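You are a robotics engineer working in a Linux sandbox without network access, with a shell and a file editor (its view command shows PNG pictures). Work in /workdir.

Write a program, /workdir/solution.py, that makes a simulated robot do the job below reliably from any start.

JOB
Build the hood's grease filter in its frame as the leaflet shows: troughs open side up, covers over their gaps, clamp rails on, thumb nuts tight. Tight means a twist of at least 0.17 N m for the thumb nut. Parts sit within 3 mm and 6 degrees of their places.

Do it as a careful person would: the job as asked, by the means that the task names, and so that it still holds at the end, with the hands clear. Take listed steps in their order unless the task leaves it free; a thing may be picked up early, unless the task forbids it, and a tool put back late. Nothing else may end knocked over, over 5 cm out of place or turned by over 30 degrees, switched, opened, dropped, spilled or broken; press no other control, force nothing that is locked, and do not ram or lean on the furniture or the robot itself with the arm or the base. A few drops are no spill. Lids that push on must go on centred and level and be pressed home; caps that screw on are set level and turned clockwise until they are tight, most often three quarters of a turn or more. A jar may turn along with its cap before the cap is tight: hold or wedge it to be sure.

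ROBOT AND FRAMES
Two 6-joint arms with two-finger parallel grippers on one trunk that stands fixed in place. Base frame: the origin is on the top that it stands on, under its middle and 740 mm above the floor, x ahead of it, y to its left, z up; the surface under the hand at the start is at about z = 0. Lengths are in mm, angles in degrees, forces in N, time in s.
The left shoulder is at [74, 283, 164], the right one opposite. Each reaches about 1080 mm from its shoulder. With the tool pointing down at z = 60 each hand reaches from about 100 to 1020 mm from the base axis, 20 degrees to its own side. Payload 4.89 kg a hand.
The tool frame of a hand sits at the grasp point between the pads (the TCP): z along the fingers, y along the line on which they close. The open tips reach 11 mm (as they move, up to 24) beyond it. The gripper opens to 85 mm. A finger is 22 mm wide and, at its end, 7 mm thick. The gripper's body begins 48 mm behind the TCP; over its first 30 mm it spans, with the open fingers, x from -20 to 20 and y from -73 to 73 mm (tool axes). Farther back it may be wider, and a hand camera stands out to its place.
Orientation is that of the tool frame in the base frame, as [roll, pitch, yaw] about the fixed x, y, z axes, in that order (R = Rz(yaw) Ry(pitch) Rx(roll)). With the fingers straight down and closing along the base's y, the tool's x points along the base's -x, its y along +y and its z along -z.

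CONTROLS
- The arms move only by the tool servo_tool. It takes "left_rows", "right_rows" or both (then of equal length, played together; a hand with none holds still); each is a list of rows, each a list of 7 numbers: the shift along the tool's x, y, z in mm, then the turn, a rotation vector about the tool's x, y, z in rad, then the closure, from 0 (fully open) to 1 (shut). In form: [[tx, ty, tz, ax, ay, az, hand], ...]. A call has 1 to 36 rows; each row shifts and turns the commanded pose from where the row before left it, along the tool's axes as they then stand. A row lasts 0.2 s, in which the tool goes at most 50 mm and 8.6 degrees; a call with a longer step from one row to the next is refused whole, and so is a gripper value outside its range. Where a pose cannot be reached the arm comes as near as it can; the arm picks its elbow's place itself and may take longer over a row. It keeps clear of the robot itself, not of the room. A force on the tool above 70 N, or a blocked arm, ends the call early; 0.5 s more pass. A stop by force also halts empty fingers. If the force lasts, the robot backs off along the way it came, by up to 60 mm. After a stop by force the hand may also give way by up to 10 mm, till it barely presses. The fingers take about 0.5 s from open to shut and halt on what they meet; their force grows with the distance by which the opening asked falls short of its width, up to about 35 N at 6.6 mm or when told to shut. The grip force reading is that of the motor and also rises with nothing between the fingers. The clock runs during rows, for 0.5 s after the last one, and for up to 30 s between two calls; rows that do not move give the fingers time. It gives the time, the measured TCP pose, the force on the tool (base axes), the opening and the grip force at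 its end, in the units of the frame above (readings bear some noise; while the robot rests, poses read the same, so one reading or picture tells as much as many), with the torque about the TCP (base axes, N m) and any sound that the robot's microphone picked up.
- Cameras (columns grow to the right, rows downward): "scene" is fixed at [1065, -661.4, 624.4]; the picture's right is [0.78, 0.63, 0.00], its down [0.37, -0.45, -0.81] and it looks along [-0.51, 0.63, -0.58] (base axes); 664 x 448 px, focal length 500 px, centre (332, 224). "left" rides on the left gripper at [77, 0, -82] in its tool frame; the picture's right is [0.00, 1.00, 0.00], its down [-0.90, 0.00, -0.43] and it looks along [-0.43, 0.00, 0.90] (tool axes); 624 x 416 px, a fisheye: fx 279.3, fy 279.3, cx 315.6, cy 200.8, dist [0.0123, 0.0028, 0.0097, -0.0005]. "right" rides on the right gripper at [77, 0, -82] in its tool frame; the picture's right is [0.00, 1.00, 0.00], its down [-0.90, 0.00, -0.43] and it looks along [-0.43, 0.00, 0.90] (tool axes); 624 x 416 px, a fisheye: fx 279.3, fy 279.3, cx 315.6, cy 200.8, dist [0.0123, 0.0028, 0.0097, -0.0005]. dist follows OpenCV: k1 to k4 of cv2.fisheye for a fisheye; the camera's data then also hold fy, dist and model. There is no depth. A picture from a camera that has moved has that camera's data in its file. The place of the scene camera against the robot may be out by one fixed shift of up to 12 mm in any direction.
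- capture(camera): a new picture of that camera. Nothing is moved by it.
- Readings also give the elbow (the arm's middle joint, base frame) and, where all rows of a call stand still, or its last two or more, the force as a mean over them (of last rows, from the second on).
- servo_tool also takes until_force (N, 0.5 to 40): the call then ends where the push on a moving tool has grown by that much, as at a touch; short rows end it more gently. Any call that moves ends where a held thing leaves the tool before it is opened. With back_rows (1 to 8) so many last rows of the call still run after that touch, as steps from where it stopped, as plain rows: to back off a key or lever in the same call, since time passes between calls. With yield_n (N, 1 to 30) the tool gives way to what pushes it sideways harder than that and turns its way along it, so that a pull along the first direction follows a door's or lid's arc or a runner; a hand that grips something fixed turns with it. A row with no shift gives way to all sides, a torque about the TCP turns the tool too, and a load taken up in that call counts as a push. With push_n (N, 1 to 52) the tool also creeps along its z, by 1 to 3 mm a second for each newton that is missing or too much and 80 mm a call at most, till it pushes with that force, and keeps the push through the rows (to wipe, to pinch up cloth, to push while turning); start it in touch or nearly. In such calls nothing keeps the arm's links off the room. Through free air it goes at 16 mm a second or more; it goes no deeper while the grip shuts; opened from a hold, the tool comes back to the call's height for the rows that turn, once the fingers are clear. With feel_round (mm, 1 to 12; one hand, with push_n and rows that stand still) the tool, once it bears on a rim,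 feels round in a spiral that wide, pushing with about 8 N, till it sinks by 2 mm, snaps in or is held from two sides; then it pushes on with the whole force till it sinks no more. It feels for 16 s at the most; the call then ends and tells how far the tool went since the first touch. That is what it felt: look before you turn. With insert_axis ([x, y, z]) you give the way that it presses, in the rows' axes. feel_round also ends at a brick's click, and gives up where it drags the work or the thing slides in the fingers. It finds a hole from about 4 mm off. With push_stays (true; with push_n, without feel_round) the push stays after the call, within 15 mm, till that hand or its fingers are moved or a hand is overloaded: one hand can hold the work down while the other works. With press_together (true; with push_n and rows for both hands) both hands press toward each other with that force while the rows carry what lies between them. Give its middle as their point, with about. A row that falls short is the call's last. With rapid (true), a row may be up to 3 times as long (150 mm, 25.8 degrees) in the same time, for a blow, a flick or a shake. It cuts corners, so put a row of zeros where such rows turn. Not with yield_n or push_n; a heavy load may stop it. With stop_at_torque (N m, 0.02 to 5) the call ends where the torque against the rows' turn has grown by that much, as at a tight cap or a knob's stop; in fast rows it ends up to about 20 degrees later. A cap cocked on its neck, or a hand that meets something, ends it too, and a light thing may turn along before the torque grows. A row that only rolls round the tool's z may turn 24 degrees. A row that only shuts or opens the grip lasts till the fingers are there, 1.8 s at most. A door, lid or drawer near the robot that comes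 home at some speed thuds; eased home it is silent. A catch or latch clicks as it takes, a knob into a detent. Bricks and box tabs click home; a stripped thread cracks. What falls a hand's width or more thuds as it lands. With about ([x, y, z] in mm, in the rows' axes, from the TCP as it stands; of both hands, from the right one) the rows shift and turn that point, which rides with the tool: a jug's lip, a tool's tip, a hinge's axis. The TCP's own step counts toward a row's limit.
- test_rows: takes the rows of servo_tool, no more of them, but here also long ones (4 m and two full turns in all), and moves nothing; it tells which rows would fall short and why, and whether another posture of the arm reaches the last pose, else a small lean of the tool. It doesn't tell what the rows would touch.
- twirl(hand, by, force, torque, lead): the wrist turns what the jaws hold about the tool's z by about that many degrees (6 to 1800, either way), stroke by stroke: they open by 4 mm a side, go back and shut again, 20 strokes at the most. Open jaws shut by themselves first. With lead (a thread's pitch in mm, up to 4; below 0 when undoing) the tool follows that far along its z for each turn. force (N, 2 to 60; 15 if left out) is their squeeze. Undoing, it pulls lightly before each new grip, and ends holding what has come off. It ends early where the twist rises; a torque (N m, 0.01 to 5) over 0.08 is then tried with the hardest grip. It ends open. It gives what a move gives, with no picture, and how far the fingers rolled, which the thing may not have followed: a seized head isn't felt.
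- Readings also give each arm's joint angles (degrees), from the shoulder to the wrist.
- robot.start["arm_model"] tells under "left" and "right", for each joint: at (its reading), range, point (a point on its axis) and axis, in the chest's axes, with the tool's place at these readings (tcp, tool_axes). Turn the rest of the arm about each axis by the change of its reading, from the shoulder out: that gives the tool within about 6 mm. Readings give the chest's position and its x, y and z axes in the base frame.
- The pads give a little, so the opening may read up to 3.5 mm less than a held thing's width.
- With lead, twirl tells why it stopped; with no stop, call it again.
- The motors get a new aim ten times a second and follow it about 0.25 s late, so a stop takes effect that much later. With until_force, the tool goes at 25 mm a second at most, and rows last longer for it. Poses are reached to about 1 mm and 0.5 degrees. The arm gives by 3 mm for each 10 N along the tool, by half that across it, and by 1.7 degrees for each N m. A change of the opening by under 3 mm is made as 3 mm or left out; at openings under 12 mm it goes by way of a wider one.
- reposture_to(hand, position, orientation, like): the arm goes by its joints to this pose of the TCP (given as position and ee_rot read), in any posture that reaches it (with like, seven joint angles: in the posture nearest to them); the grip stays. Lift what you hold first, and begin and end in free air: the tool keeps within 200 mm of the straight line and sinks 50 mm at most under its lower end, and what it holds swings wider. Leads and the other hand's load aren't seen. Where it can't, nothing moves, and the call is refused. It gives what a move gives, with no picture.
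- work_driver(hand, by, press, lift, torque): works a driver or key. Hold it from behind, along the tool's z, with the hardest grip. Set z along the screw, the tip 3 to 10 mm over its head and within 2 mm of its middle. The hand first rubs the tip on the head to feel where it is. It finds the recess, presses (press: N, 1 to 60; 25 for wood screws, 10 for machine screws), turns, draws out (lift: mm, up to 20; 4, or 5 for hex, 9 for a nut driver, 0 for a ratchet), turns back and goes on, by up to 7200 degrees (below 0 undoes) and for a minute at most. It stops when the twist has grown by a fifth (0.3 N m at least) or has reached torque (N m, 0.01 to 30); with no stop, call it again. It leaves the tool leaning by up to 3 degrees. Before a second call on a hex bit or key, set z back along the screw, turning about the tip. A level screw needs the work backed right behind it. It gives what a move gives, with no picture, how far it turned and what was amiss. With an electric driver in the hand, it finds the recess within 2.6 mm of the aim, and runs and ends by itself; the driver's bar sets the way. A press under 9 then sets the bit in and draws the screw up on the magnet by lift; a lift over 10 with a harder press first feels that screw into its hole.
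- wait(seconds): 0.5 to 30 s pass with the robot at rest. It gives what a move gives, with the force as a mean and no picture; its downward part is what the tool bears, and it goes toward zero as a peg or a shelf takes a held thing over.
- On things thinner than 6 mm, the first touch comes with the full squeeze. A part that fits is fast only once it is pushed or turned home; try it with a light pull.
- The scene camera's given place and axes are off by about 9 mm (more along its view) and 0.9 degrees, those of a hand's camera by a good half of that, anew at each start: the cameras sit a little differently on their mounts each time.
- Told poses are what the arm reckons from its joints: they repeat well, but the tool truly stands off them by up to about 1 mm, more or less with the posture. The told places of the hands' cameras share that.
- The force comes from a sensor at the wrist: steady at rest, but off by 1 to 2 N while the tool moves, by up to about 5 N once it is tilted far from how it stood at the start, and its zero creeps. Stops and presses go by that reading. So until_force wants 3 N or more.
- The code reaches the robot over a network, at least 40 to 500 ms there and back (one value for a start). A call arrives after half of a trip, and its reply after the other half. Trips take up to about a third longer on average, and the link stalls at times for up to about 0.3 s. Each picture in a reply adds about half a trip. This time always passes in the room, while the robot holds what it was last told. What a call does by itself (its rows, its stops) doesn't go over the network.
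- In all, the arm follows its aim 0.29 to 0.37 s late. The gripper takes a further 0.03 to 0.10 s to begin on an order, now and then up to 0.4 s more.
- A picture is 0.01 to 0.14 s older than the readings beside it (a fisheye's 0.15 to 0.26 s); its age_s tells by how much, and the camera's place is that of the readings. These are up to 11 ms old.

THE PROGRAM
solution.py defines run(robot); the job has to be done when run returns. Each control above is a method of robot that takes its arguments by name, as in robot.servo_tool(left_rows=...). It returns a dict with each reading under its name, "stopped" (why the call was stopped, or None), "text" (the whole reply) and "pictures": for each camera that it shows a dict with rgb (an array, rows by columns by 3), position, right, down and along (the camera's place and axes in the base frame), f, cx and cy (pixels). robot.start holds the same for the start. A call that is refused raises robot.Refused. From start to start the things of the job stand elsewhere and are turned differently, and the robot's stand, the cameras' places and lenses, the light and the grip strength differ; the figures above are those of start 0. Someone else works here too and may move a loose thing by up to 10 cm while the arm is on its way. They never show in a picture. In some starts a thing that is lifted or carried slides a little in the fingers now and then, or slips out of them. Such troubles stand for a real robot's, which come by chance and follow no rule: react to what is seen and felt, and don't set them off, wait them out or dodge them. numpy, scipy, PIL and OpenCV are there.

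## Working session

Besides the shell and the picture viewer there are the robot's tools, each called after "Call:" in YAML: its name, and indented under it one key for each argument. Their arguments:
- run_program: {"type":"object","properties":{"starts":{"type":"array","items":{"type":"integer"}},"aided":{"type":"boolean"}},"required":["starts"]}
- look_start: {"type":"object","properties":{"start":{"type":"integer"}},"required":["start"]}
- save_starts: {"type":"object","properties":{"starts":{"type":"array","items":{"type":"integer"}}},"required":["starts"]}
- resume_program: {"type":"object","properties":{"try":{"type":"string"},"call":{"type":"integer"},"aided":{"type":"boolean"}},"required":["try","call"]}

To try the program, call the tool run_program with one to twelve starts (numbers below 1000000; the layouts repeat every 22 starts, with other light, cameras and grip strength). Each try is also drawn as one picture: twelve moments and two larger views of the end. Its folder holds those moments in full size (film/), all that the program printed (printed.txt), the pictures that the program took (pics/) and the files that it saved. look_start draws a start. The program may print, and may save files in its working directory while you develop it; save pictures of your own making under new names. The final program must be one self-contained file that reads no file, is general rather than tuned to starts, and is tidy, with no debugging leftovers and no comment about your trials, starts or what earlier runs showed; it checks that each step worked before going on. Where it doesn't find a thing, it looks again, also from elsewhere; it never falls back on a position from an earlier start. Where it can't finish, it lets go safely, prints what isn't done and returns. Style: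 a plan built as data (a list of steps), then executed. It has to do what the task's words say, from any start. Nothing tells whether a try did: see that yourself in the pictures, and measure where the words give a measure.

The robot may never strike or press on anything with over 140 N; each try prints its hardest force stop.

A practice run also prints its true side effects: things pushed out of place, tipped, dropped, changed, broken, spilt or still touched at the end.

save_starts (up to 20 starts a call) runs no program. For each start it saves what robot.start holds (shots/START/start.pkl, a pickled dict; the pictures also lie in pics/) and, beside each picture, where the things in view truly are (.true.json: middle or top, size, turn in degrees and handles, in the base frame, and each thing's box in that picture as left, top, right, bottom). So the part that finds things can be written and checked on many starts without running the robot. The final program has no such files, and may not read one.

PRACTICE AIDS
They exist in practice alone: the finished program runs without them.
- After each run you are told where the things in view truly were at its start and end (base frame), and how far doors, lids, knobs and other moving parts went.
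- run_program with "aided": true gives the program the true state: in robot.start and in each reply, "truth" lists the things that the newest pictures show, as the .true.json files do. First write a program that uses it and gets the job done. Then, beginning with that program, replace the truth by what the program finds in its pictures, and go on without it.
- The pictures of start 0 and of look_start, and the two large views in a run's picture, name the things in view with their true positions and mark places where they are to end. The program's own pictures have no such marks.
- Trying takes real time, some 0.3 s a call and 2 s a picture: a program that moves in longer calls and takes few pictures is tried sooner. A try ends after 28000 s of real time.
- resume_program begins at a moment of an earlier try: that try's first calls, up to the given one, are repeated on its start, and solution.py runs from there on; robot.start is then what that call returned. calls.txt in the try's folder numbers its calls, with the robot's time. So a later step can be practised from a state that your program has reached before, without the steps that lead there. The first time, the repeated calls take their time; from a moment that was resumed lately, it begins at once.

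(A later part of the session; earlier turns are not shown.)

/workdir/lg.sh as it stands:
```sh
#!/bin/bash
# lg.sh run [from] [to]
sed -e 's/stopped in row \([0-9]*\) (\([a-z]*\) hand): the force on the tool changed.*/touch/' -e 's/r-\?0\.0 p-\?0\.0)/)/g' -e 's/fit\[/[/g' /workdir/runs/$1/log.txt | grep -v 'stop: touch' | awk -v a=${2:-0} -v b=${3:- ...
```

Call:
run_program:
  starts: [122,118,115,121,131,125]
  aided: true

```text
start 122: the program ran to its end; ended at 560 s after 316 calls; force stops 0; side effects: none; picture: runs/013_start122/film.png
truly, at the start (base frame, mm): filter frame middle [502.0, 56.0, 24.0], turned 87.0 degrees; baffle trough middle [571.0, -245.0, 17.0], turned 90.0 degrees; baffle trough middle [505.0, -245.0, 17.0], turned 90.0 degrees; baffle trough middle [439.0, -245.0, 17.0], turned 90.0 degrees; baffle trough middle [352.0, -334.0, 17.0], turned -80.0 degrees; baffle cover middle [504.0, 363.0, 17.0], turned 88.0 degrees; baffle cover middle [438.0, 365.0, 17.0], turned 88.0 degrees; baffle cover middle [372.0, 368.0, 17.0], turned 88.0 degrees; clamp rail middle [635.0, 358.0, 26.0], turned 88.0 degrees; clamp rail middle [570.0, 360.0, 26.0], turned 88.0 degrees; thumb nut middle [651.0, -368.0, 16.0], turned -32.0 degrees; thumb nut middle [678.0, -262.0, 10.0], turned -144.0 degrees; thumb nut middle [687.0, -62.0, 8.0], turned 103.0 degrees; thumb nut middle [352.0, -179.0, 16.0], turned -30.0 degrees; trough board middle [505.0, -245.0, 4.0], turned 90.0 degrees; cover board middle [504.0, 363.0, 4.0], turned 88.0 degrees
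truly, at the end (base frame, mm): filter frame middle [502.0, 56.0, 24.0], turned 87.0 degrees; baffle trough middle [412.0, 60.0, 12.0], turned 88.0 degrees; baffle trough middle [472.0, 57.0, 12.0], turned 88.0 degrees; baffle trough middle [592.0, 53.0, 12.0], turned 87.0 degrees; baffle trough middle [532.0, 55.0, 12.0], turned -92.0 degrees; baffle cover middle [502.0, 56.0, 23.0], turned 87.0 degrees; baffle cover middle [438.0, 365.0, 17.0], turned 88.0 degrees; baffle cover middle [562.0, 52.0, 23.0], turned 88.0 degrees; clamp rail middle [636.0, 358.0, 26.0], turned 88.0 degrees; clamp rail middle [570.0, 360.0, 26.0], turned 88.0 degrees; thumb nut middle [651.0, -368.0, 16.0], turned -32.0 degrees; thumb nut middle [678.0, -262.0, 10.0], turned -144.0 degrees; thumb nut middle [687.0, -62.0, 8.0], turned 103.0 degrees; thumb nut middle [352.0, -179.0, 16.0], turned -30.0 degrees
trough 3: the trough is not where it was
cover 2: the right arm fell short of [437. 341. 110.]: None
cover 3: the right arm fell short of [437. 341. 110.]: None
cover 3: no cover lies where one was seen
cover 3: the right arm fell short of [437. 341. 110.]: None
cover 3: the right arm fell short of [437. 342. 110.]: None
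cover 3: no cover lies where one was seen
cover 3: no cover is to be seen
cover 3: no cover is to be seen
cover 3: no cover is to be seen
cover 3: no cover is to be seen
cover 3: no cover is to be seen
Not done: cover 3, clamp rail 1, clamp rail 2, second look at the leaflet, thumb nut 1, thumb nut 2, thumb nut 3, thumb nut 4

start 118: the program ran to its end; ended at 1279 s after 780 calls; force stops 0; side effects: none; picture: runs/013_start118/film.png
truly, at the start (base frame, mm): filter frame middle [466.0, 96.0, 24.0], turned 89.0 degrees; baffle trough middle [571.0, -195.0, 17.0], turned 90.0 degrees; baffle trough middle [505.0, -195.0, 17.0], turned 90.0 degrees; baffle trough middle [439.0, -195.0, 17.0], turned 90.0 degrees; baffle trough middle [373.0, -195.0, 17.0], turned 90.0 degrees; baffle cover middle [504.0, 426.0, 17.0], turned 99.0 degrees; baffle cover middle [439.0, 416.0, 17.0], turned 99.0 degrees; baffle cover middle [374.0, 405.0, 17.0], turned 99.0 degrees; clamp rail middle [634.0, 448.0, 26.0], turned 99.0 degrees; clamp rail middle [569.0, 437.0, 26.0], turned 99.0 degrees; thumb nut middle [645.0, 22.0, 8.0], turned 149.0 degrees; thumb nut middle [470.0, -328.0, 11.0], turned -79.0 degrees; thumb nut middle [693.0, -255.0, 8.0], turned 10.0 degrees; thumb nut middle [682.0, 183.0, 8.0], turned -177.0 degrees; trough board middle [505.0, -195.0, 4.0], turned 90.0 degrees; leaflet middle [177.0, 117.0, 133.0], turned 89.0 degrees
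truly, at the end (base frame, mm): filter frame middle [464.0, 97.0, 24.0], turned 89.0 degrees; baffle trough middle [434.0, 97.0, 12.0], turned 90.0 degrees; baffle trough middle [374.0, 98.0, 12.0], turned 90.0 degrees; baffle trough middle [554.0, 96.0, 12.0], turned 89.0 degrees; baffle trough middle [494.0, 96.0, 12.0], turned 90.0 degrees; baffle cover middle [523.0, 96.0, 23.0], turned 89.0 degrees; baffle cover middle [463.0, 96.0, 23.0], turned 89.0 degrees; baffle cover middle [404.0, 98.0, 23.0], turned -90.0 degrees; clamp rail middle [462.0, -24.0, 50.0], turned 179.0 degrees; clamp rail middle [465.0, 219.0, 50.0], turned 180.0 degrees; thumb nut middle [367.0, -23.0, 43.0], turned 151.0 degrees; thumb nut middle [370.0, 219.0, 43.0], turned 113.0 degrees; thumb nut middle [560.0, 217.0, 43.0], turned 12.0 degrees; thumb nut middle [557.0, -25.0, 43.0], turned -94.0 degrees
thumb nut 1: no thumb nut lies where one was seen
thumb nut 2: no thumb nut lies where one was seen
thumb nut 3: no thumb nut lies where one was seen
thumb nut 4: the thumb nut has left the right hand
thumb nut 4: no thumb nut lies where one was seen

start 115: the program ran to its end; ended at 1696 s after 923 calls; force stops 0; side effects: none; picture: runs/013_start115/film.png
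truly, at the start (base frame, mm): filter frame middle [487.0, 105.0, 24.0], turned 91.0 degrees; baffle trough middle [571.0, -195.0, 17.0], turned 90.0 degrees; baffle trough middle [505.0, -195.0, 17.0], turned 90.0 degrees; baffle trough middle [439.0, -195.0, 17.0], turned 90.0 degrees; baffle trough middle [373.0, -195.0, 17.0], turned 90.0 degrees; baffle cover middle [505.0, 415.0, 17.0], turned 90.0 degrees; baffle cover middle [439.0, 415.0, 17.0], turned 90.0 degrees; baffle cover middle [366.0, 386.0, 17.0], turned 93.0 degrees; clamp rail middle [637.0, 415.0, 26.0], turned 90.0 degrees; clamp rail middle [571.0, 415.0, 26.0], turned 90.0 degrees; thumb nut middle [683.0, -290.0, 12.0], turned -91.0 degrees; thumb nut middle [685.0, -151.0, 8.0], turned 48.0 degrees; thumb nut middle [656.0, 72.0, 8.0], turned 158.0 degrees; thumb nut middle [419.0, -334.0, 8.0], turned 49.0 degrees; trough board middle [505.0, -195.0, 4.0], turned 90.0 degrees; cover board middle [505.0, 415.0, 4.0], turned 90.0 degrees
truly, at the end (base frame, mm): filter frame middle [486.0, 106.0, 24.0], turned 91.0 degrees; baffle trough middle [396.0, 105.0, 12.0], turned 91.0 degrees; baffle trough middle [455.0, 106.0, 12.0], turned 91.0 degrees; baffle trough middle [576.0, 108.0, 12.0], turned 91.0 degrees; baffle trough middle [516.0, 106.0, 12.0], turned 91.0 degrees; baffle cover middle [486.0, 106.0, 23.0], turned 91.0 degrees; baffle cover middle [546.0, 107.0, 23.0], turned 91.0 degrees; baffle cover middle [426.0, 104.0, 23.0], turned 91.0 degrees; clamp rail middle [488.0, -14.0, 50.0], turned 1.0 degrees; clamp rail middle [484.0, 227.0, 50.0], turned 1.0 degrees; thumb nut middle [683.0, -290.0, 12.0], turned -91.0 degrees; thumb nut middle [389.0, 226.0, 43.0],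 turned -110.0 degrees; thumb nut middle [392.0, -16.0, 43.0], turned -81.0 degrees; thumb nut middle [582.0, -14.0, 43.0], turned -71.0 degrees
thumb nut 1: no thumb nut lies where one was seen
thumb nut 1: the thumb nut is not down on its rail
thumb nut 1: the thumb nut has left the right hand
thumb nut 1: the thumb nut does not go into its seat
thumb nut 1: the thumb nut does not go into its seat
thumb nut 1: the thumb nut does not go into its seat
thumb nut 1: the right arm cannot reach [ 706. -290.  115.]
thumb nut 1: the right arm cannot reach [ 706. -290.  115.]
thumb nut 1: no thumb nut lies where one was seen
thumb nut 2: no thumb nut lies where one was seen
thumb nut 3: no thumb nut lies where one was seen
thumb nut 3: the right arm fell short of [430. 225. 260.]: None
thumb nut 3: the right arm fell short of [430. 225. 260.]: None
thumb nut 3: the right arm fell short of [430. 225. 260.]: None
thumb nut 3: the right arm fell short of [430. 225. 260.]: None
thumb nut 3: the right arm fell short of [430. 225. 260.]: None
thumb nut 3: the right arm fell short of [430. 225. 260.]: None
thumb nut 3: the right arm fell short of [430. 225. 260.]: None
thumb nut 3: the right arm fell short of [430. 225. 260.]: None
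thumb nut 3: the right arm fell short of [430. 225. 260.]: None
Not done: thumb nut 3, thumb nut 4

start 121: the program ran to its end; ended at 369 s after 200 calls; force stops 0; side effects: none; picture: runs/013_start121/film.png
truly, at the start (base frame, mm): filter frame middle [495.0, 110.0, 24.0], turned 90.0 degrees; baffle trough middle [571.0, -195.0, 17.0], turned 90.0 degrees; baffle trough middle [505.0, -195.0, 17.0], turned 90.0 degrees; baffle trough middle [439.0, -195.0, 17.0], turned 90.0 degrees; baffle trough middle [373.0, -195.0, 17.0], turned 90.0 degrees; baffle cover middle [508.0, 417.0, 17.0], turned 88.0 degrees; baffle cover middle [442.0, 420.0, 17.0], turned 88.0 degrees; baffle cover middle [376.0, 422.0, 17.0], turned 88.0 degrees; clamp rail middle [640.0, 413.0, 26.0], turned 88.0 degrees; clamp rail middle [574.0, 415.0, 26.0], turned 88.0 degrees; thumb nut middle [468.0, -388.0, 8.0], turned -62.0 degrees; thumb nut middle [663.0, 26.0, 8.0], turned -87.0 degrees; thumb nut middle [394.0, -62.0, 11.0], turned -136.0 degrees; thumb nut middle [674.0, 158.0, 8.0], turned 83.0 degrees; cover board middle [508.0, 417.0, 4.0], turned 88.0 degrees; trough board middle [505.0, -195.0, 4.0], turned 90.0 degrees
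truly, at the end (base frame, mm): filter frame middle [495.0, 110.0, 24.0], turned 90.0 degrees; baffle trough middle [466.0, 111.0, 12.0], turned 90.0 degrees; baffle trough middle [524.0, 111.0, 12.0], turned 90.0 degrees; baffle trough middle [585.0, 110.0, 12.0], turned 90.0 degrees; baffle trough middle [400.0, -86.0, 40.0], turned 91.0 degrees; baffle cover middle [508.0, 417.0, 17.0], turned 88.0 degrees; baffle cover middle [442.0, 420.0, 17.0], turned 88.0 degrees; baffle cover middle [376.0, 422.0, 17.0], turned 88.0 degrees; clamp rail middle [640.0, 413.0, 26.0], turned 88.0 degrees; clamp rail middle [574.0, 415.0, 26.0], turned 88.0 degrees; thumb nut middle [468.0, -388.0, 8.0], turned -62.0 degrees; thumb nut middle [663.0, 26.0, 8.0], turned -87.0 degrees; thumb nut middle [397.0, -62.0, 10.0], turned -123.0 degrees; thumb nut middle [674.0, 158.0, 8.0], turned 83.0 degrees
trough 3: the trough has left the right hand
trough 3: no trough lies where one was seen
trough 3: the trough is not well in the fingers
trough 3: no trough lies where one was seen
trough 3: no trough lies where one was seen
trough 3: no trough lies where one was seen
trough 3: no trough lies where one was seen
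trough 3: no trough lies where one was seen
trough 3: the trough is not well in the fingers
trough 3: the trough is not well in the fingers
Not done: trough 3, trough 4, cover 1, cover 2, cover 3, clamp rail 1, clamp rail 2, second look at the leaflet, thumb nut 1, thumb nut 2, thumb nut 3, thumb nut 4

start 131: the program ran to its end; ended at 1289 s after 873 calls; force stops 0; side effects: none; picture: runs/013_start131/film.png
truly, at the start (base frame, mm): filter frame middle [454.0, -32.0, 24.0], turned 86.0 degrees; baffle trough middle [574.0, -354.0, 17.0], turned 86.0 degrees; baffle trough middle [509.0, -349.0, 17.0], turned 86.0 degrees; baffle trough middle [443.0, -345.0, 17.0], turned 86.0 degrees; baffle trough middle [369.0, -351.0, 17.0], turned -106.0 degrees; baffle cover middle [507.0, 278.0, 17.0], turned 86.0 degrees; baffle cover middle [441.0, 283.0, 17.0], turned 86.0 degrees; baffle cover middle [375.0, 287.0, 17.0], turned 86.0 degrees; clamp rail middle [638.0, 270.0, 26.0], turned 86.0 degrees; clamp rail middle [572.0, 274.0, 26.0], turned 86.0 degrees; thumb nut middle [628.0, -400.0, 16.0], turned 37.0 degrees; thumb nut middle [634.0, -185.0, 8.0], turned -7.0 degrees; thumb nut middle [668.0, -271.0, 16.0], turned -180.0 degrees; thumb nut middle [655.0, -78.0, 8.0], turned 154.0 degrees; cover board middle [507.0, 278.0, 4.0], turned 86.0 degrees; trough board middle [509.0, -349.0, 4.0], turned 86.0 degrees
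truly, at the end (base frame, mm): filter frame middle [462.0, -75.0, 28.0], turned 82.0 degrees; baffle trough middle [431.0, -71.0, 16.0], turned 82.0 degrees; baffle trough middle [491.0, -79.0, 16.0], turned 82.0 degrees; baffle trough middle [551.0, -88.0, 16.0], turned 82.0 degrees; baffle trough middle [373.0, -63.0, 16.0], turned -98.0 degrees; baffle cover middle [403.0, -67.0, 27.0], turned 82.0 degrees; baffle cover middle [461.0, -75.0, 27.0], turned 82.0 degrees; baffle cover middle [521.0, -83.0, 27.0], turned -98.0 degrees; clamp rail middle [479.0, 44.0, 50.0], turned -8.0 degrees; clamp rail middle [446.0, -194.0, 57.0], turned -8.0 degrees; thumb nut middle [629.0, -399.0, 16.0], turned 29.0 degrees; thumb nut middle [540.0, -207.0, 50.0], turned -28.0 degrees; thumb nut middle [669.0, -270.0, 16.0], turned 167.0 degrees; thumb nut middle [384.0, 58.0, 43.0], turned -151.0 degrees
survey by the right hand: the views of the frame do not agree
trough 4: the trough is not where it was
clamp rail 1: no clamp rail lies where one was seen
thumb nut 1: no thumb nut lies where one was seen
thumb nut 2: no thumb nut lies where one was seen
thumb nut 2: the thumb nut has left the right hand
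thumb nut 2: the right arm cannot reach [ 516. -221.  115.]
thumb nut 2: the right arm cannot reach [ 516. -221.  115.]
thumb nut 2: the thumb nut does not go into its seat
thumb nut 2: the thumb nut is not down on its rail
thumb nut 2: the right arm fell short of [ 539. -209.   76.]: None
thumb nut 2: the thumb nut is not down on its rail
thumb nut 2: the thumb nut is not down on its rail
thumb nut 2: the right arm fell short of [ 537. -210.   75.]: None
Not done: thumb nut 2, thumb nut 3, thumb nut 4

start 125: the program ran to its end; ended at 1205 s after 721 calls; force stops 0; side effects: none; picture: runs/013_start125/film.png
truly, at the start (base frame, mm): filter frame middle [472.0, 46.0, 24.0], turned -91.0 degrees; baffle trough middle [571.0, -245.0, 17.0], turned 90.0 degrees; baffle trough middle [505.0, -245.0, 17.0], turned 90.0 degrees; baffle trough middle [439.0, -245.0, 17.0], turned 90.0 degrees; baffle trough middle [373.0, -245.0, 17.0], turned 90.0 degrees; baffle cover middle [509.0, 366.0, 17.0], turned 91.0 degrees; baffle cover middle [443.0, 365.0, 17.0], turned 91.0 degrees; baffle cover middle [377.0, 364.0, 17.0], turned 91.0 degrees; clamp rail middle [693.0, 311.0, 22.0], turned -90.0 degrees; clamp rail middle [575.0, 367.0, 26.0], turned 91.0 degrees; thumb nut middle [388.0, -389.0, 8.0], turned 106.0 degrees; thumb nut middle [643.0, -409.0, 8.0], turned -98.0 degrees; thumb nut middle [651.0, 8.0, 8.0], turned -7.0 degrees; thumb nut middle [564.0, -431.0, 8.0], turned -134.0 degrees; cover board middle [509.0, 366.0, 4.0], turned 91.0 degrees; trough board middle [505.0, -245.0, 4.0], turned 90.0 degrees
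truly, at the end (base frame, mm): filter frame middle [410.0, 53.0, 28.0], turned -108.0 degrees; baffle trough middle [325.0, 81.0, 15.0], turned 72.0 degrees; baffle trough middle [439.0, 44.0, 16.0], turned 72.0 degrees; baffle trough middle [496.0, 25.0, 17.0], turned 72.0 degrees; baffle trough middle [381.0, 63.0, 16.0], turned 72.0 degrees; baffle cover middle [410.0, 53.0, 27.0], turned -108.0 degrees; baffle cover middle [354.0, 71.0, 27.0], turned -108.0 degrees; baffle cover middle [468.0, 34.0, 28.0], turned 72.0 degrees; clamp rail middle [372.0, -62.0, 56.0], turned -18.0 degrees; clamp rail middle [446.0, 167.0, 51.0], turned -18.0 degrees; thumb nut middle [282.0, -33.0, 48.0], turned 12.0 degrees; thumb nut middle [643.0, -409.0, 8.0], turned -98.0 degrees; thumb nut middle [463.0, -91.0, 50.0], turned -75.0 degrees; thumb nut middle [564.0, -431.0, 8.0], turned -134.0 degrees
cover 2: the cover does not go into its seat
thumb nut 1: no thumb nut lies where one was seen
thumb nut 1: the thumb nut is not down on its rail
thumb nut 1: the thumb nut has left the right hand
thumb nut 2: the thumb nut has left the right hand
thumb nut 2: no thumb nut lies where one was seen
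thumb nut 2: the frame is not to be seen
thumb nut 2: the frame is not to be seen
thumb nut 2: the frame is not to be seen
thumb nut 2: the frame is not to be seen
thumb nut 2: the thumb nut is not down on its rail
thumb nut 2: the frame is not to be seen
thumb nut 2: the frame is not to be seen
thumb nut 2: the frame is not to be seen
Not done: thumb nut 2, thumb nut 3, thumb nut 4
```

```bash
cd /workdir; for s in 122 118 115 121 131 125; do tail -1 runs/013_start$s/log.txt; grep -h "leaflet (" runs/013_start$s/log.txt; done; W=150 ./lg.sh 013_start118 330 800 | grep -v "stroke.*False" | head -120
```

```text
c316 p105 t560 END real 1906 cpu 52
c9 p4 t16 leaflet (281.8 84.6 0.0 y92.6 r0.0 p0.0)
c780 p124 t1279 END real 9759 cpu 50
c9 p4 t16 leaflet (272.5 116.1 0.0 y89.3 r0.0 p0.0)
c246 p59 t396 leaflet (308.0 106.5 0.0 y80.4 r0.0 p0.0)
c923 p183 t1696 END real 12522 cpu 72
c9 p4 t18 leaflet (287.5 77.8 0.0 y95.2 r0.0 p0.0)
c243 p61 t450 leaflet (315.3 83.3 0.0 y86.8 r0.0 p0.0)
c200 p59 t369 END real 1132 cpu 38
c9 p4 t17 leaflet (306.5 52.2 0.0 y86.1 r0.0 p0.0)
c873 p186 t1289 END real 9959 cpu 73
c9 p4 t14 leaflet (276.5 -65.3 0.0 y88.6 r0.0 p0.0)
c295 p81 t446 leaflet (295.5 -63.9 0.0 y92.1 r0.0 p0.0)
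c721 p147 t1205 END real 8228 cpu 57
c9 p4 t17 leaflet (284.3 29.7 0.0 y85.2 r0.0 p0.0)
c335 p80 t555 leaflet (285.2 18.2 0.0 y84.1 r0.0 p0.0)
c348 p71 t564 stroke 2194.70 True [-0.1, 0.3, 0.8] [-0.03, -0.09, -0.17] 23.10
c355 p71 t572 step 2197.90 0.02
c356 p71 t575 step 2201.70 -0.06
c357 p71 t576 step 2205.40 -0.06
c358 p71 t577 step 2208.20 0.16
c359 p71 t578 step 2211.60 0.27
c364 p72 t585 TROUBLE no thumb nut lies where one was seen
c366 p73 t591 scan thumb(645.9 21.7 4.5 y0.0 )1.00 thumb(689.4 -251.3 4.5 y0.0 )1.00 thumb(569.4 -32.3 4.5 y0.0 )0.84
c368 p74 t593 scan thumb(646.0 22.5 4.5 y0.0 )1.00 thumb(689.5 -252.0 4.5 y0.0 )1.00 thumb(470.5 -328.5 4.5 y0.0 )0.95 thumb(566.5 -27.0 4.5 y0.0 )0.8
c372 p76 t599 nut [558.32, -25.17, 39.45] 0.08 [0.75 0.77 0.77] (558.2 -26.1 36.2 y0.0 r-2.9 p-0.4)
c378 p76 t615 stroke 1927.64 True [0.0, -0.2, 1.1] [-0.01, -0.08, -0.29] 23.10
c383 p76 t621 step 1930.94 0.07
c384 p76 t622 step 1934.54 0.02
c385 p76 t624 step 1938.24 -0.02
c386 p76 t625 step 1941.84 -0.01
c387 p76 t626 step 1945.14 -0.04
c388 p76 t627 step 1948.64 0.06
c389 p76 t628 step 1951.94 0.28
c396 p78 t638 nut [557.19, -26.62, 49.25] 0.95 [0.92 0.93 0.93] (557.6 -25.9 36.7 y0.4 r-1.3 p0.4)
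c396 p78 t638 final nut (-120.8 -94.4 36.7 y-89.0 )
c396 p78 t638 DONE thumb nut 1
c400 p80 t644 nut [645.81, 22.13, 15.54] 0.28 [0.96 0.95 0.95] (645.5 22.2 1.8 y-179.7 r-1.0 p-0.0)
c402 p81 t648 pre [0.75 0.86 0.83] (-1.0 -0.3 0.0 y0.0 )
c407 p81 t654 grip 0.31 24.30
c410 p82 t659 held [1.00 0.95 0.96] (0.5 0.1 0.2 y-0.0 r0.0 p0.2)
c410 p82 t659 frame [0.75 0.72 0.73] (0.1 0.4 0.4 y-0.1 )
c412 p83 t661 held [1.00 0.95 0.96] (-0.2 -0.0 0.2 y-0.0 r0.0 p0.5)
c412 p83 t661 frame [0.74 0.72 0.73] (0.1 -0.1 0.3 y0.0 )
c412 p83 t661 stud [0.25 0.79 0.76] (-0.1 -0.0 -0.0 y0.0 )
c417 p83 t667 set -1.29 [-0.1, 0.1, -0.6] [0.02, -0.06, 0.04]
c452 p83 t747 stroke 2157.70 True [-0.9, 0.6, 1.6] [0.0, -0.08, 0.0] 24.30
c459 p83 t755 step 2161.30 0.07
c460 p83 t756 step 2164.60 0.10
c461 p83 t758 step 2168.10 0.10
c462 p83 t760 step 2171.60 0.14
c463 p83 t761 step 2174.80 0.24
c464 p83 t762 step 2178.30 0.24
c465 p83 t763 step 2182.20 0.21
c466 p83 t764 step 2185.50 0.19
c467 p83 t765 step 2189.00 0.17
c468 p83 t766 step 2192.60 0.12
c469 p83 t767 step 2196.20 0.08
c470 p83 t768 step 2199.60 0.03
c471 p83 t769 step 2203.40 0.02
c472 p83 t770 step 2206.60 -0.03
c473 p83 t771 step 2210.20 -0.02
c474 p83 t772 stroke 2212.00 True [-2.6, -0.8, 1.4] [0.0, -0.14, -0.25] 23.10
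c479 p83 t780 step 2215.40 -0.04
c480 p83 t781 step 2219.00 0.02
c481 p83 t782 step 2221.90 0.22
c482 p83 t783 step 2225.40 0.33
c487 p84 t792 TROUBLE no thumb nut lies where one was seen
c490 p85 t798 scan thumb(689.6 -250.4 4.5 y0.0 )1.00 thumb(359.6 -31.4 4.5 y0.0 )0.75
c492 p86 t801 scan thumb(468.0 -328.7 4.5 y0.0 )0.87 thumb(366.0 -27.2 4.5 y0.0 )0.59
c496 p88 t807 nut [367.28, -23.03, 40.43] 0.07 [0.96 0.91 0.93] (367.3 -22.1 36.3 y90.0 r1.1 p-0.1)
c503 p88 t819 stroke 1902.14 True [-1.7, -0.6, 1.2] [-0.02, -0.14, -0.09] 23.10
c509 p88 t826 step 1905.84 -0.01
c510 p88 t828 step 1909.44 0.00
c511 p88 t829 step 1912.94 -0.07
c512 p88 t830 step 1916.04 0.17
c513 p88 t831 step 1919.04 0.34
c520 p90 t841 nut [367.11, -22.41, 46.63] 0.28 [0.96 0.94 0.94] (367.5 -22.2 36.1 y-89.9 r-0.0 p0.1)
c520 p90 t841 final nut (-121.2 94.8 36.1 y-88.9 )
c520 p90 t841 DONE thumb nut 2
c524 p92 t849 nut [692.09, -255.5, 16.63] 0.96 [0.90 0.94 0.93] (693.0 -253.7 0.6 y-179.7 r-2.2 p0.7)
c526 p93 t853 pre [0.88 0.91 0.90] (-0.6 -1.0 0.0 y0.0 )
c531 p93 t860 grip 0.34 23.10
c534 p94 t865 held [1.00 0.98 0.98] (-0.2 0.4 0.5 y0.0 r-0.0 p1.0)
c534 p94 t865 frame [0.81 0.55 0.63] (-0.5 0.6 0.5 y-0.0 )
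c536 p95 t867 held [1.00 1.00 1.00] (0.3 -0.1 0.1 y-0.0 )
c536 p95 t867 frame [0.69 0.65 0.66] (0.0 -0.3 0.8 y-0.0 )
c536 p95 t867 stud [0.00 0.63 0.59] (0.2 0.2 0.0 y-0.0 )
c541 p95 t874 set -1.55 [-0.8, -0.5, 2.3] [0.02, -0.13, 0.0]
c581 p95 t958 stroke 2198.40 True [0.8, 0.0, 1.9] [0.01, -0.01, -0.2] 23.10
c585 p95 t963 step 2202.10 0.05
c586 p95 t964 step 2205.40 0.01
c587 p95 t966 step 2209.10 -0.01
c588 p95 t966 step 2212.40 -0.07
c589 p95 t967 step 2215.70 0.20
c590 p95 t968 step 2218.90 0.25
c591 p95 t969 step 2222.60 0.29
c596 p96 t977 TROUBLE no thumb nut lies where one was seen
c599 p97 t984 scan thumb(572.2 232.3 4.5 y0.0 )0.87
c601 p98 t987 scan thumb(571.0 216.4 4.5 y0.0 )0.89
c605 p100 t992 nut [562.42, 215.97, 38.93] 0.45 [0.94 0.89 0.90] (561.5 216.0 36.9 y0.2 r-2.1 p1.5)
c612 p100 t1005 stroke 1694.29 True [0.2, -0.2, 1.7] [0.04, 0.0, 0.02] 24.30
c616 p100 t1010 step 1697.59 0.12
c617 p100 t1011 step 1701.29 0.06
c618 p100 t1012 step 1704.79 0.03
c619 p100 t1013 step 1708.49 0.00
c620 p100 t1014 step 1711.79 -0.03
c621 p100 t1015 step 1715.39 0.02
c622 p100 t1016 step 1718.39 0.24
c623 p100 t1017 step 1721.69 0.28
c630 p102 t1026 nut [561.65, 216.37, 45.43] 0.61 [0.76 0.86 0.83] (561.9 216.4 36.2 y-179.8 r0.0 p1.4)
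c630 p102 t1026 final nut (121.3 -95.3 36.2 y-88.9 )
c630 p102 t1026 DONE thumb nut 3
c634 p104 t1032 nut [564.24, 214.78, 47.34] 3.57 [0.88 0.88 0.88] (561.4 216.5 36.5 y0.1 r-0.4 p1.5)
c637 p105 t1036 pre [0.95 0.94 0.94] (-0.4 -0.4 -0.0 y-0.0 )
c642 p105 t1043 grip 0.75 24.30
c643 p105 t1045   stop: stopped in row 3 (right hand): the held thing left the tool; the commanded pose is now the measured one
c643 p105 t1045 TROUBLE the thumb nut has left the right hand
c646 p106 t1048 scan
c648 p107 t1052 scan
c650 p108 t1054 scan thumb(470.5 -327.3 4.5 y0.0 )1.00
c654 p110 t1061 nut [470.5, -328.84, 12.0] 0.00 [0.78 0.82 0.81] (470.4 -321.1 7.5 y-89.9 r3.1 p53.2)
c659 p112 t1070 pre [1.00 0.97 0.98] (0.2 -0.0 0.0 y-0.0 )
c664 p112 t1076 grip 1.24 24.30
c675 p114 t1095 nut [441.08, -221.64, 20.42] 0.29 [1.00 0.97 0.98] (440.7 -220.9 9.1 y-179.7 r-1.9 p0.2)
c677 p115 t1098 pre [0.79 0.88 0.85] (-0.7 0.2 0.0 y-0.0 )
c682 p115 t1106 grip 0.58 23.10
c685 p116 t1113 held [1.00 1.00 1.00] (-0.0 0.1 0.9 y-0.0 r-0.0 p0.9)
c685 p116 t1113 frame [0.76 0.47 0.58] (-1.4 0.6 0.5 y0.1 )
c687 p117 t1115 held [1.00 0.93 0.94] (0.5 -0.1 0.0 y0.0 r-0.0 p-0.4)
c687 p117 t1115 frame [0.76 0.56 0.63] (0.0 -0.4 0.6 y-0.0 )
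c687 p117 t1115 stud [0.25 0.73 0.70] (0.3 0.1 0.0 y0.0 )
c692 p117 t1121 set -0.76 [-0.4, -0.3, 1.3] [0.05, -0.03, 0.0]
c728 p117 t1202 stroke 2199.60 True [-0.9, -0.8, 2.1] [0.12, -0.09, -0.2] 23.10
c732 p117 t1208 step 2203.00 0.05
c733 p117 t1208 step 2206.60 0.03
```

View /workdir/runs/013_start118/film.png

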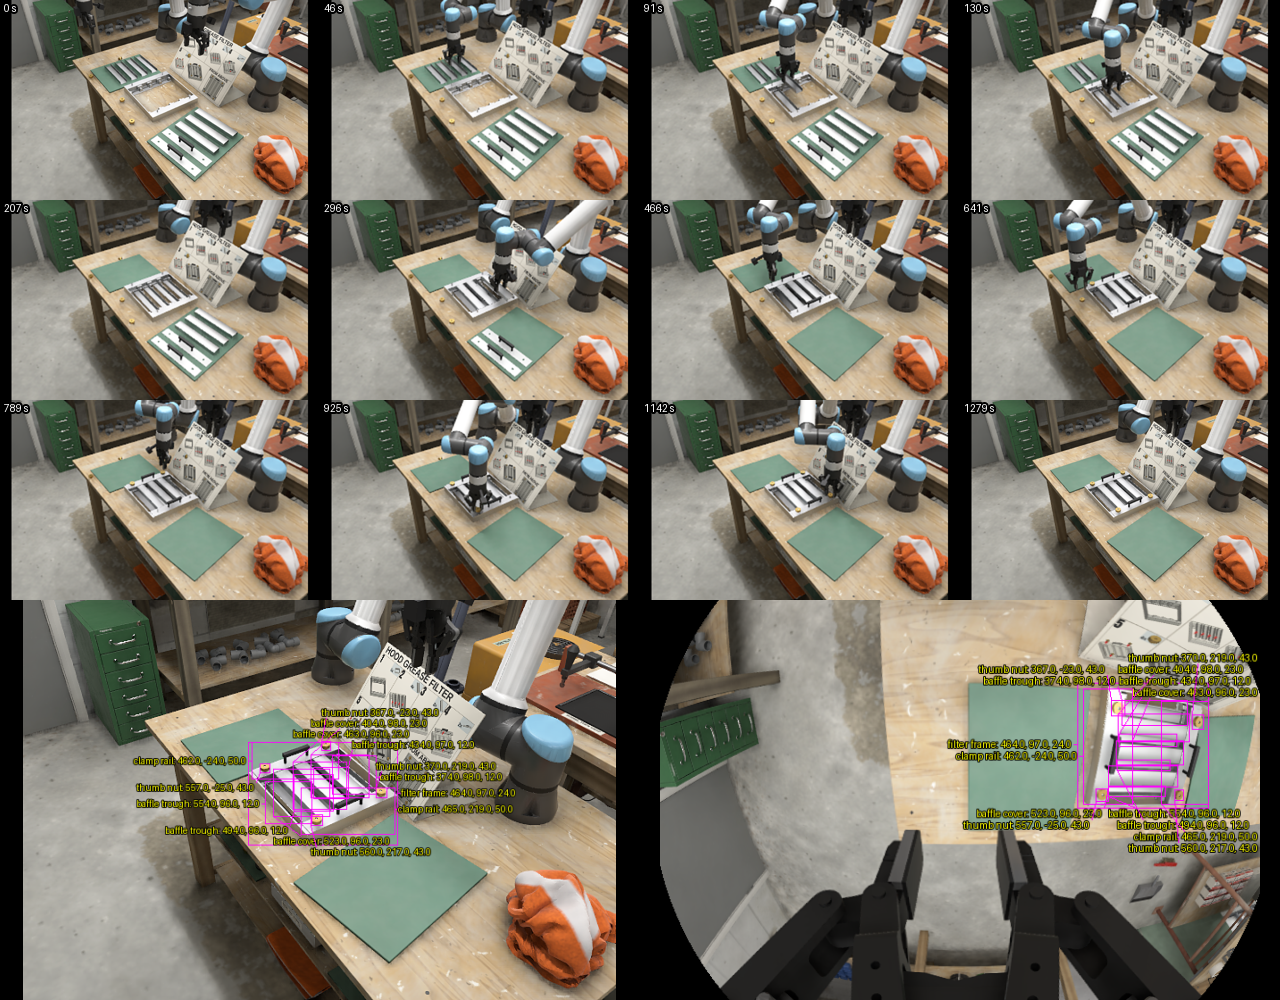

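```bash
cd /workdir && W=130 ./lg.sh 013_start115 243 560 | grep -v "stroke.*False\| step \| frame \[" | head -100
```

```text
c243 p61 t450 leaflet (315.3 83.3 0.0 y86.8 )
c243 p61 t450 DONE second look at the leaflet
c245 p62 t458 scan thumb(656.5 73.7 4.5 y0.0 )1.00 thumb(685.0 -286.3 4.5 y0.0 )1.00 thumb(685.0 -149.8 4.5 y0.0 )1.00
c249 p64 t464 nut [655.28, 73.35, 13.57] 0.53 [0.80 0.84 0.83] (656.1 73.1 0.9 y-90.2 r1.5 p1.5)
c251 p65 t469 pre [0.71 0.61 0.64] (-0.2 -0.3 0.0 y-0.0 )
c256 p65 t478 grip 0.67 22.80
c259 p66 t485 held [1.00 0.97 0.98] (0.2 -0.4 0.1 y-0.0 r0.0 p-0.1)
c261 p67 t487 held [1.00 0.95 0.96] (0.1 -0.2 0.1 y0.0 r0.0 p-0.1)
c261 p67 t487 stud [0.50 0.88 0.84] (-0.1 -0.5 -0.0 y-0.0 )
c263 p67 t492 set -1.56 [-0.6, 0.1, 0.4] [-0.04, -0.09, 0.03]
c296 p67 t576 stroke 2166.60 True [-1.3, -0.6, -0.6] [0.07, -0.12, -0.01] 24.50
c312 p68 t600 TROUBLE no thumb nut lies where one was seen
c315 p69 t607 scan thumb(685.3 -286.1 4.5 y0.0 )1.00 thumb(686.8 -151.1 4.5 y0.0 )1.00 thumb(391.3 -20.6 4.5 y0.0 )0.87
c317 p70 t610 scan thumb(420.0 -330.9 4.5 y0.0 )1.00 thumb(682.5 -291.9 4.5 y0.0 )1.00 thumb(685.5 -149.4 4.5 y0.0 )1.00 thumb(403
c321 p72 t617 nut [394.18, -16.51, 40.23] 0.62 [0.52 0.55 0.54] (393.6 -16.1 36.3 y0.0 r0.2 p1.3)
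c329 p72 t633 stroke 1885.20 True [-1.4, -0.8, 0.3] [0.04, -0.15, -0.29] 23.30
c347 p74 t659 nut [393.73, -15.81, 44.84] 0.58 [0.69 0.60 0.62] (393.7 -12.8 36.7 y-89.9 r2.8 p22.3)
c347 p74 t659 final nut (-117.7 94.8 36.7 y178.9 r2.8 p22.3)
c347 p74 t659 TROUBLE the thumb nut is not down on its rail
c350 p75 t665 scan thumb(684.3 -286.4 4.5 y0.0 )1.00 thumb(685.8 -149.9 4.5 y0.0 )1.00 thumb(391.8 -20.9 4.5 y0.0 )0.85
c352 p76 t668 scan thumb(420.0 -330.1 4.5 y0.0 )1.00 thumb(682.5 -291.1 4.5 y0.0 )1.00 thumb(684.0 -148.6 4.5 y0.0 )1.00 thumb(403
c356 p78 t675 nut [394.22, -15.68, 37.91] 0.62 [0.65 0.54 0.58] (397.1 -15.4 36.6 y180.0 r-1.3 p20.4)
c361 p80 t686 pre [0.54 0.40 0.44] (1.4 -0.3 0.0 y-0.0 )
c366 p80 t694 grip 0.24 24.70
c367 p80 t696   stop: stopped in row 3 (right hand): the held thing left the tool; the commanded pose is now the measured one
c367 p80 t696 TROUBLE the thumb nut has left the right hand
c370 p81 t700 scan thumb(685.8 -287.1 4.5 y0.0 )1.00 thumb(685.8 -150.6 4.5 y0.0 )1.00 thumb(390.3 -20.1 4.5 y0.0 )0.90
c372 p82 t703 scan thumb(420.0 -330.9 4.5 y0.0 )1.00 thumb(684.0 -290.4 4.5 y0.0 )1.00 thumb(684.0 -149.4 4.5 y0.0 )1.00 thumb(402
c376 p84 t711 nut [685.31, -150.01, 14.42] 0.68 [0.88 0.66 0.72] (685.2 -150.2 1.2 y-0.0 r0.2 p-1.3)
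c378 p85 t715 pre [0.88 0.91 0.90] (-0.6 -0.2 0.0 y-0.0 )
c383 p85 t724 grip 1.07 24.70
c386 p86 t732 held [1.00 0.98 0.98] (-0.0 -0.3 -0.0 y-0.0 r0.0 p-0.1)
c388 p87 t734 held [1.00 0.89 0.90] (-0.2 -0.2 0.3 y0.0 r0.0 p-0.5)
c388 p87 t734 stud [0.00 0.47 0.43] (-0.1 -0.3 -0.0 y-0.0 )
c393 p87 t742 set 8.07 [-0.6, -0.6, 1.0] [0.04, -0.08, 0.02]
c396 p88 t745 held [1.00 0.84 0.86] (0.3 0.1 0.0 y-0.0 r-0.0 p0.5)
c396 p88 t745 stud [0.75 0.68 0.68] (-0.1 0.9 0.0 y0.0 )
c401 p88 t753 set 7.75 [-0.3, 0.5, 1.1] [-0.05, -0.08, 0.01]
c404 p89 t756 held [1.00 0.91 0.92] (-0.3 -0.1 0.1 y-0.0 r0.0 p0.2)
c404 p89 t756 stud [0.00 0.42 0.39] (0.0 -0.3 -0.0 y-0.0 )
c409 p89 t764 set 7.70 [-0.6, -0.3, 1.2] [0.02, -0.09, 0.01]
c412 p90 t767 held [1.00 0.95 0.96] (0.5 0.1 -0.1 y-0.0 r-0.0 p0.4)
c412 p90 t767 stud [1.00 0.82 0.84] (-0.1 1.1 0.0 y0.0 )
c415 p90 t772 set 7.70 [-0.8, 0.0, 0.5] [0.02, -0.12, 0.0]
c418 p91 t775 held [1.00 0.93 0.94] (-0.4 -0.2 0.3 y0.0 r0.0 p0.7)
c418 p91 t775 stud [0.25 0.53 0.50] (-0.1 0.1 0.0 y0.0 )
c423 p91 t783 set 8.07 [-0.6, 0.0, 0.2] [-0.01, -0.12, 0.01]
c426 p92 t786 held [1.00 0.86 0.88] (0.1 -0.0 0.2 y-0.0 r0.0 p0.3)
c426 p92 t786 stud [0.75 0.60 0.61] (0.0 0.5 0.0 y-0.0 )
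c431 p92 t793 set 8.03 [-0.3, -0.6, 1.3] [0.04, -0.09, 0.0]
c434 p93 t796 held [1.00 0.84 0.86] (0.0 0.1 -0.0 y0.0 r-0.0 p0.2)
c434 p93 t796 stud [1.00 0.75 0.77] (-0.0 1.1 0.0 y0.0 )
c437 p93 t801 set 7.68 [-0.5, 0.2, 0.6] [-0.05, -0.13, 0.02]
c438 p93 t803 TROUBLE the thumb nut does not go into its seat
c447 p94 t823 scan thumb(686.2 -287.0 4.5 y0.0 )1.00 thumb(686.2 -147.5 4.5 y0.0 )1.00 thumb(390.7 -21.5 4.5 y0.0 )0.88
c449 p95 t827 scan thumb(686.5 -147.2 4.5 y0.0 )1.00 thumb(685.0 -288.2 4.5 y0.0 )1.00
c453 p97 t834 nut [685.73, -147.8, 12.32] 0.99 [0.88 0.83 0.85] (685.7 -147.9 1.0 y-90.1 r-0.2 p0.2)
c456 p98 t840 pre [0.88 0.89 0.89] (-0.3 -0.5 0.0 y0.0 )
c459 p98 t846 grip 0.74 24.70
c462 p99 t854 held [0.83 1.00 0.98] (-0.2 -0.5 -0.0 y-0.0 r0.0 p0.3)
c464 p100 t856 held [1.00 0.86 0.88] (-0.4 0.0 0.4 y-0.0 r0.0 p0.4)
c464 p100 t856 stud [0.25 0.50 0.48] (-0.2 -0.1 -0.0 y0.0 )
c467 p100 t861 set 7.73 [-0.2, 0.0, 0.7] [0.04, -0.11, 0.01]
c470 p101 t864 held [0.83 0.89 0.88] (0.1 -0.1 0.0 y-0.0 r0.0 p1.1)
c470 p101 t864 stud [0.25 0.50 0.48] (-0.1 0.1 -0.0 y-0.0 )
c475 p101 t872 set 7.80 [-0.3, -0.3, 0.5] [0.0, -0.09, 0.0]
c478 p102 t875 held [0.83 0.91 0.90] (-0.2 -0.2 0.2 y-0.0 r0.0 p0.4)
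c478 p102 t875 stud [0.50 0.57 0.57] (-0.1 0.6 0.0 y0.0 )
c482 p102 t882 set 7.90 [0.1, -0.3, 1.1] [0.02, 0.02, 0.0]
c485 p103 t885 held [1.00 0.84 0.86] (0.2 0.1 0.1 y-0.0 r-0.0 p0.7)
c485 p103 t885 stud [0.75 0.62 0.64] (-0.1 0.5 0.0 y-0.0 )
c490 p103 t892 set 7.83 [-0.2, 0.3, 0.5] [-0.07, -0.11, -0.01]
c493 p104 t895 held [1.00 0.89 0.90] (-0.2 0.1 0.3 y0.0 r-0.0 p0.3)
c493 p104 t895 stud [0.50 0.60 0.59] (-0.1 0.5 0.0 y-0.0 )
c496 p104 t900 set 7.85 [-0.1, 0.6, 0.4] [-0.05, -0.04, 0.02]
c499 p105 t903 held [1.00 0.84 0.86] (-0.3 0.2 0.2 y-0.0 r-0.0 p0.9)
c499 p105 t903 stud [0.25 0.67 0.64] (-0.0 0.4 0.0 y-0.0 )
c504 p105 t911 set 8.20 [-1.2, 0.3, 0.4] [0.01, -0.14, 0.02]
c507 p106 t914 held [0.83 0.82 0.82] (0.1 -0.3 -0.0 y-0.0 r0.0 p0.5)
c507 p106 t914 stud [0.75 0.64 0.67] (-0.1 0.4 0.0 y-0.0 )
c512 p106 t922 set 7.93 [-0.3, -0.2, 0.5] [0.02, -0.1, 0.01]
c513 p106 t923 TROUBLE the thumb nut does not go into its seat
c522 p107 t943 scan thumb(685.1 -285.1 4.5 y0.0 )1.00 thumb(686.6 -147.1 4.5 y0.0 )1.00 thumb(391.1 -21.1 4.5 y0.0 )0.85
c524 p108 t947 scan thumb(686.5 -286.6 4.5 y0.0 )1.00 thumb(686.5 -147.1 4.5 y0.0 )1.00
c528 p110 t954 nut [685.28, -145.97, 13.55] 0.53 [0.73 0.81 0.79] (685.0 -147.0 1.4 y89.9 r-0.9 p-0.3)
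c530 p111 t959 pre [0.96 0.89 0.91] (-1.4 -0.8 0.0 y0.0 )
c534 p111 t967 grip 0.39 23.30
c537 p112 t975 held [0.83 0.95 0.93] (0.3 -0.5 0.1 y0.0 r0.0 p0.7)
c539 p113 t977 held [1.00 0.88 0.89] (-0.0 -0.2 0.3 y-0.0 r0.0 p-0.3)
c539 p113 t977 stud [1.00 0.78 0.80] (-0.1 1.0 0.0 y0.0 )
c544 p113 t985 set 7.88 [-0.7, 0.3, 0.6] [-0.06, -0.13, 0.02]
c547 p114 t988 held [1.00 0.87 0.89] (0.2 -0.0 0.2 y-0.0 r0.0 p0.3)
c547 p114 t988 stud [0.50 0.60 0.59] (-0.1 0.8 0.0 y0.0 )
c552 p114 t996 set 8.00 [-0.6, -0.2, 0.9] [-0.02, -0.11, 0.02]
c555 p115 t999 held [1.00 0.85 0.87] (0.1 0.1 -0.0 y-0.0 )
c555 p115 t999 stud [1.00 0.78 0.80] (-0.1 1.2 0.0 y0.0 )
c560 p115 t1006 set 7.94 [-0.3, 0.1, 1.0] [-0.02, -0.04, 0.01]
```

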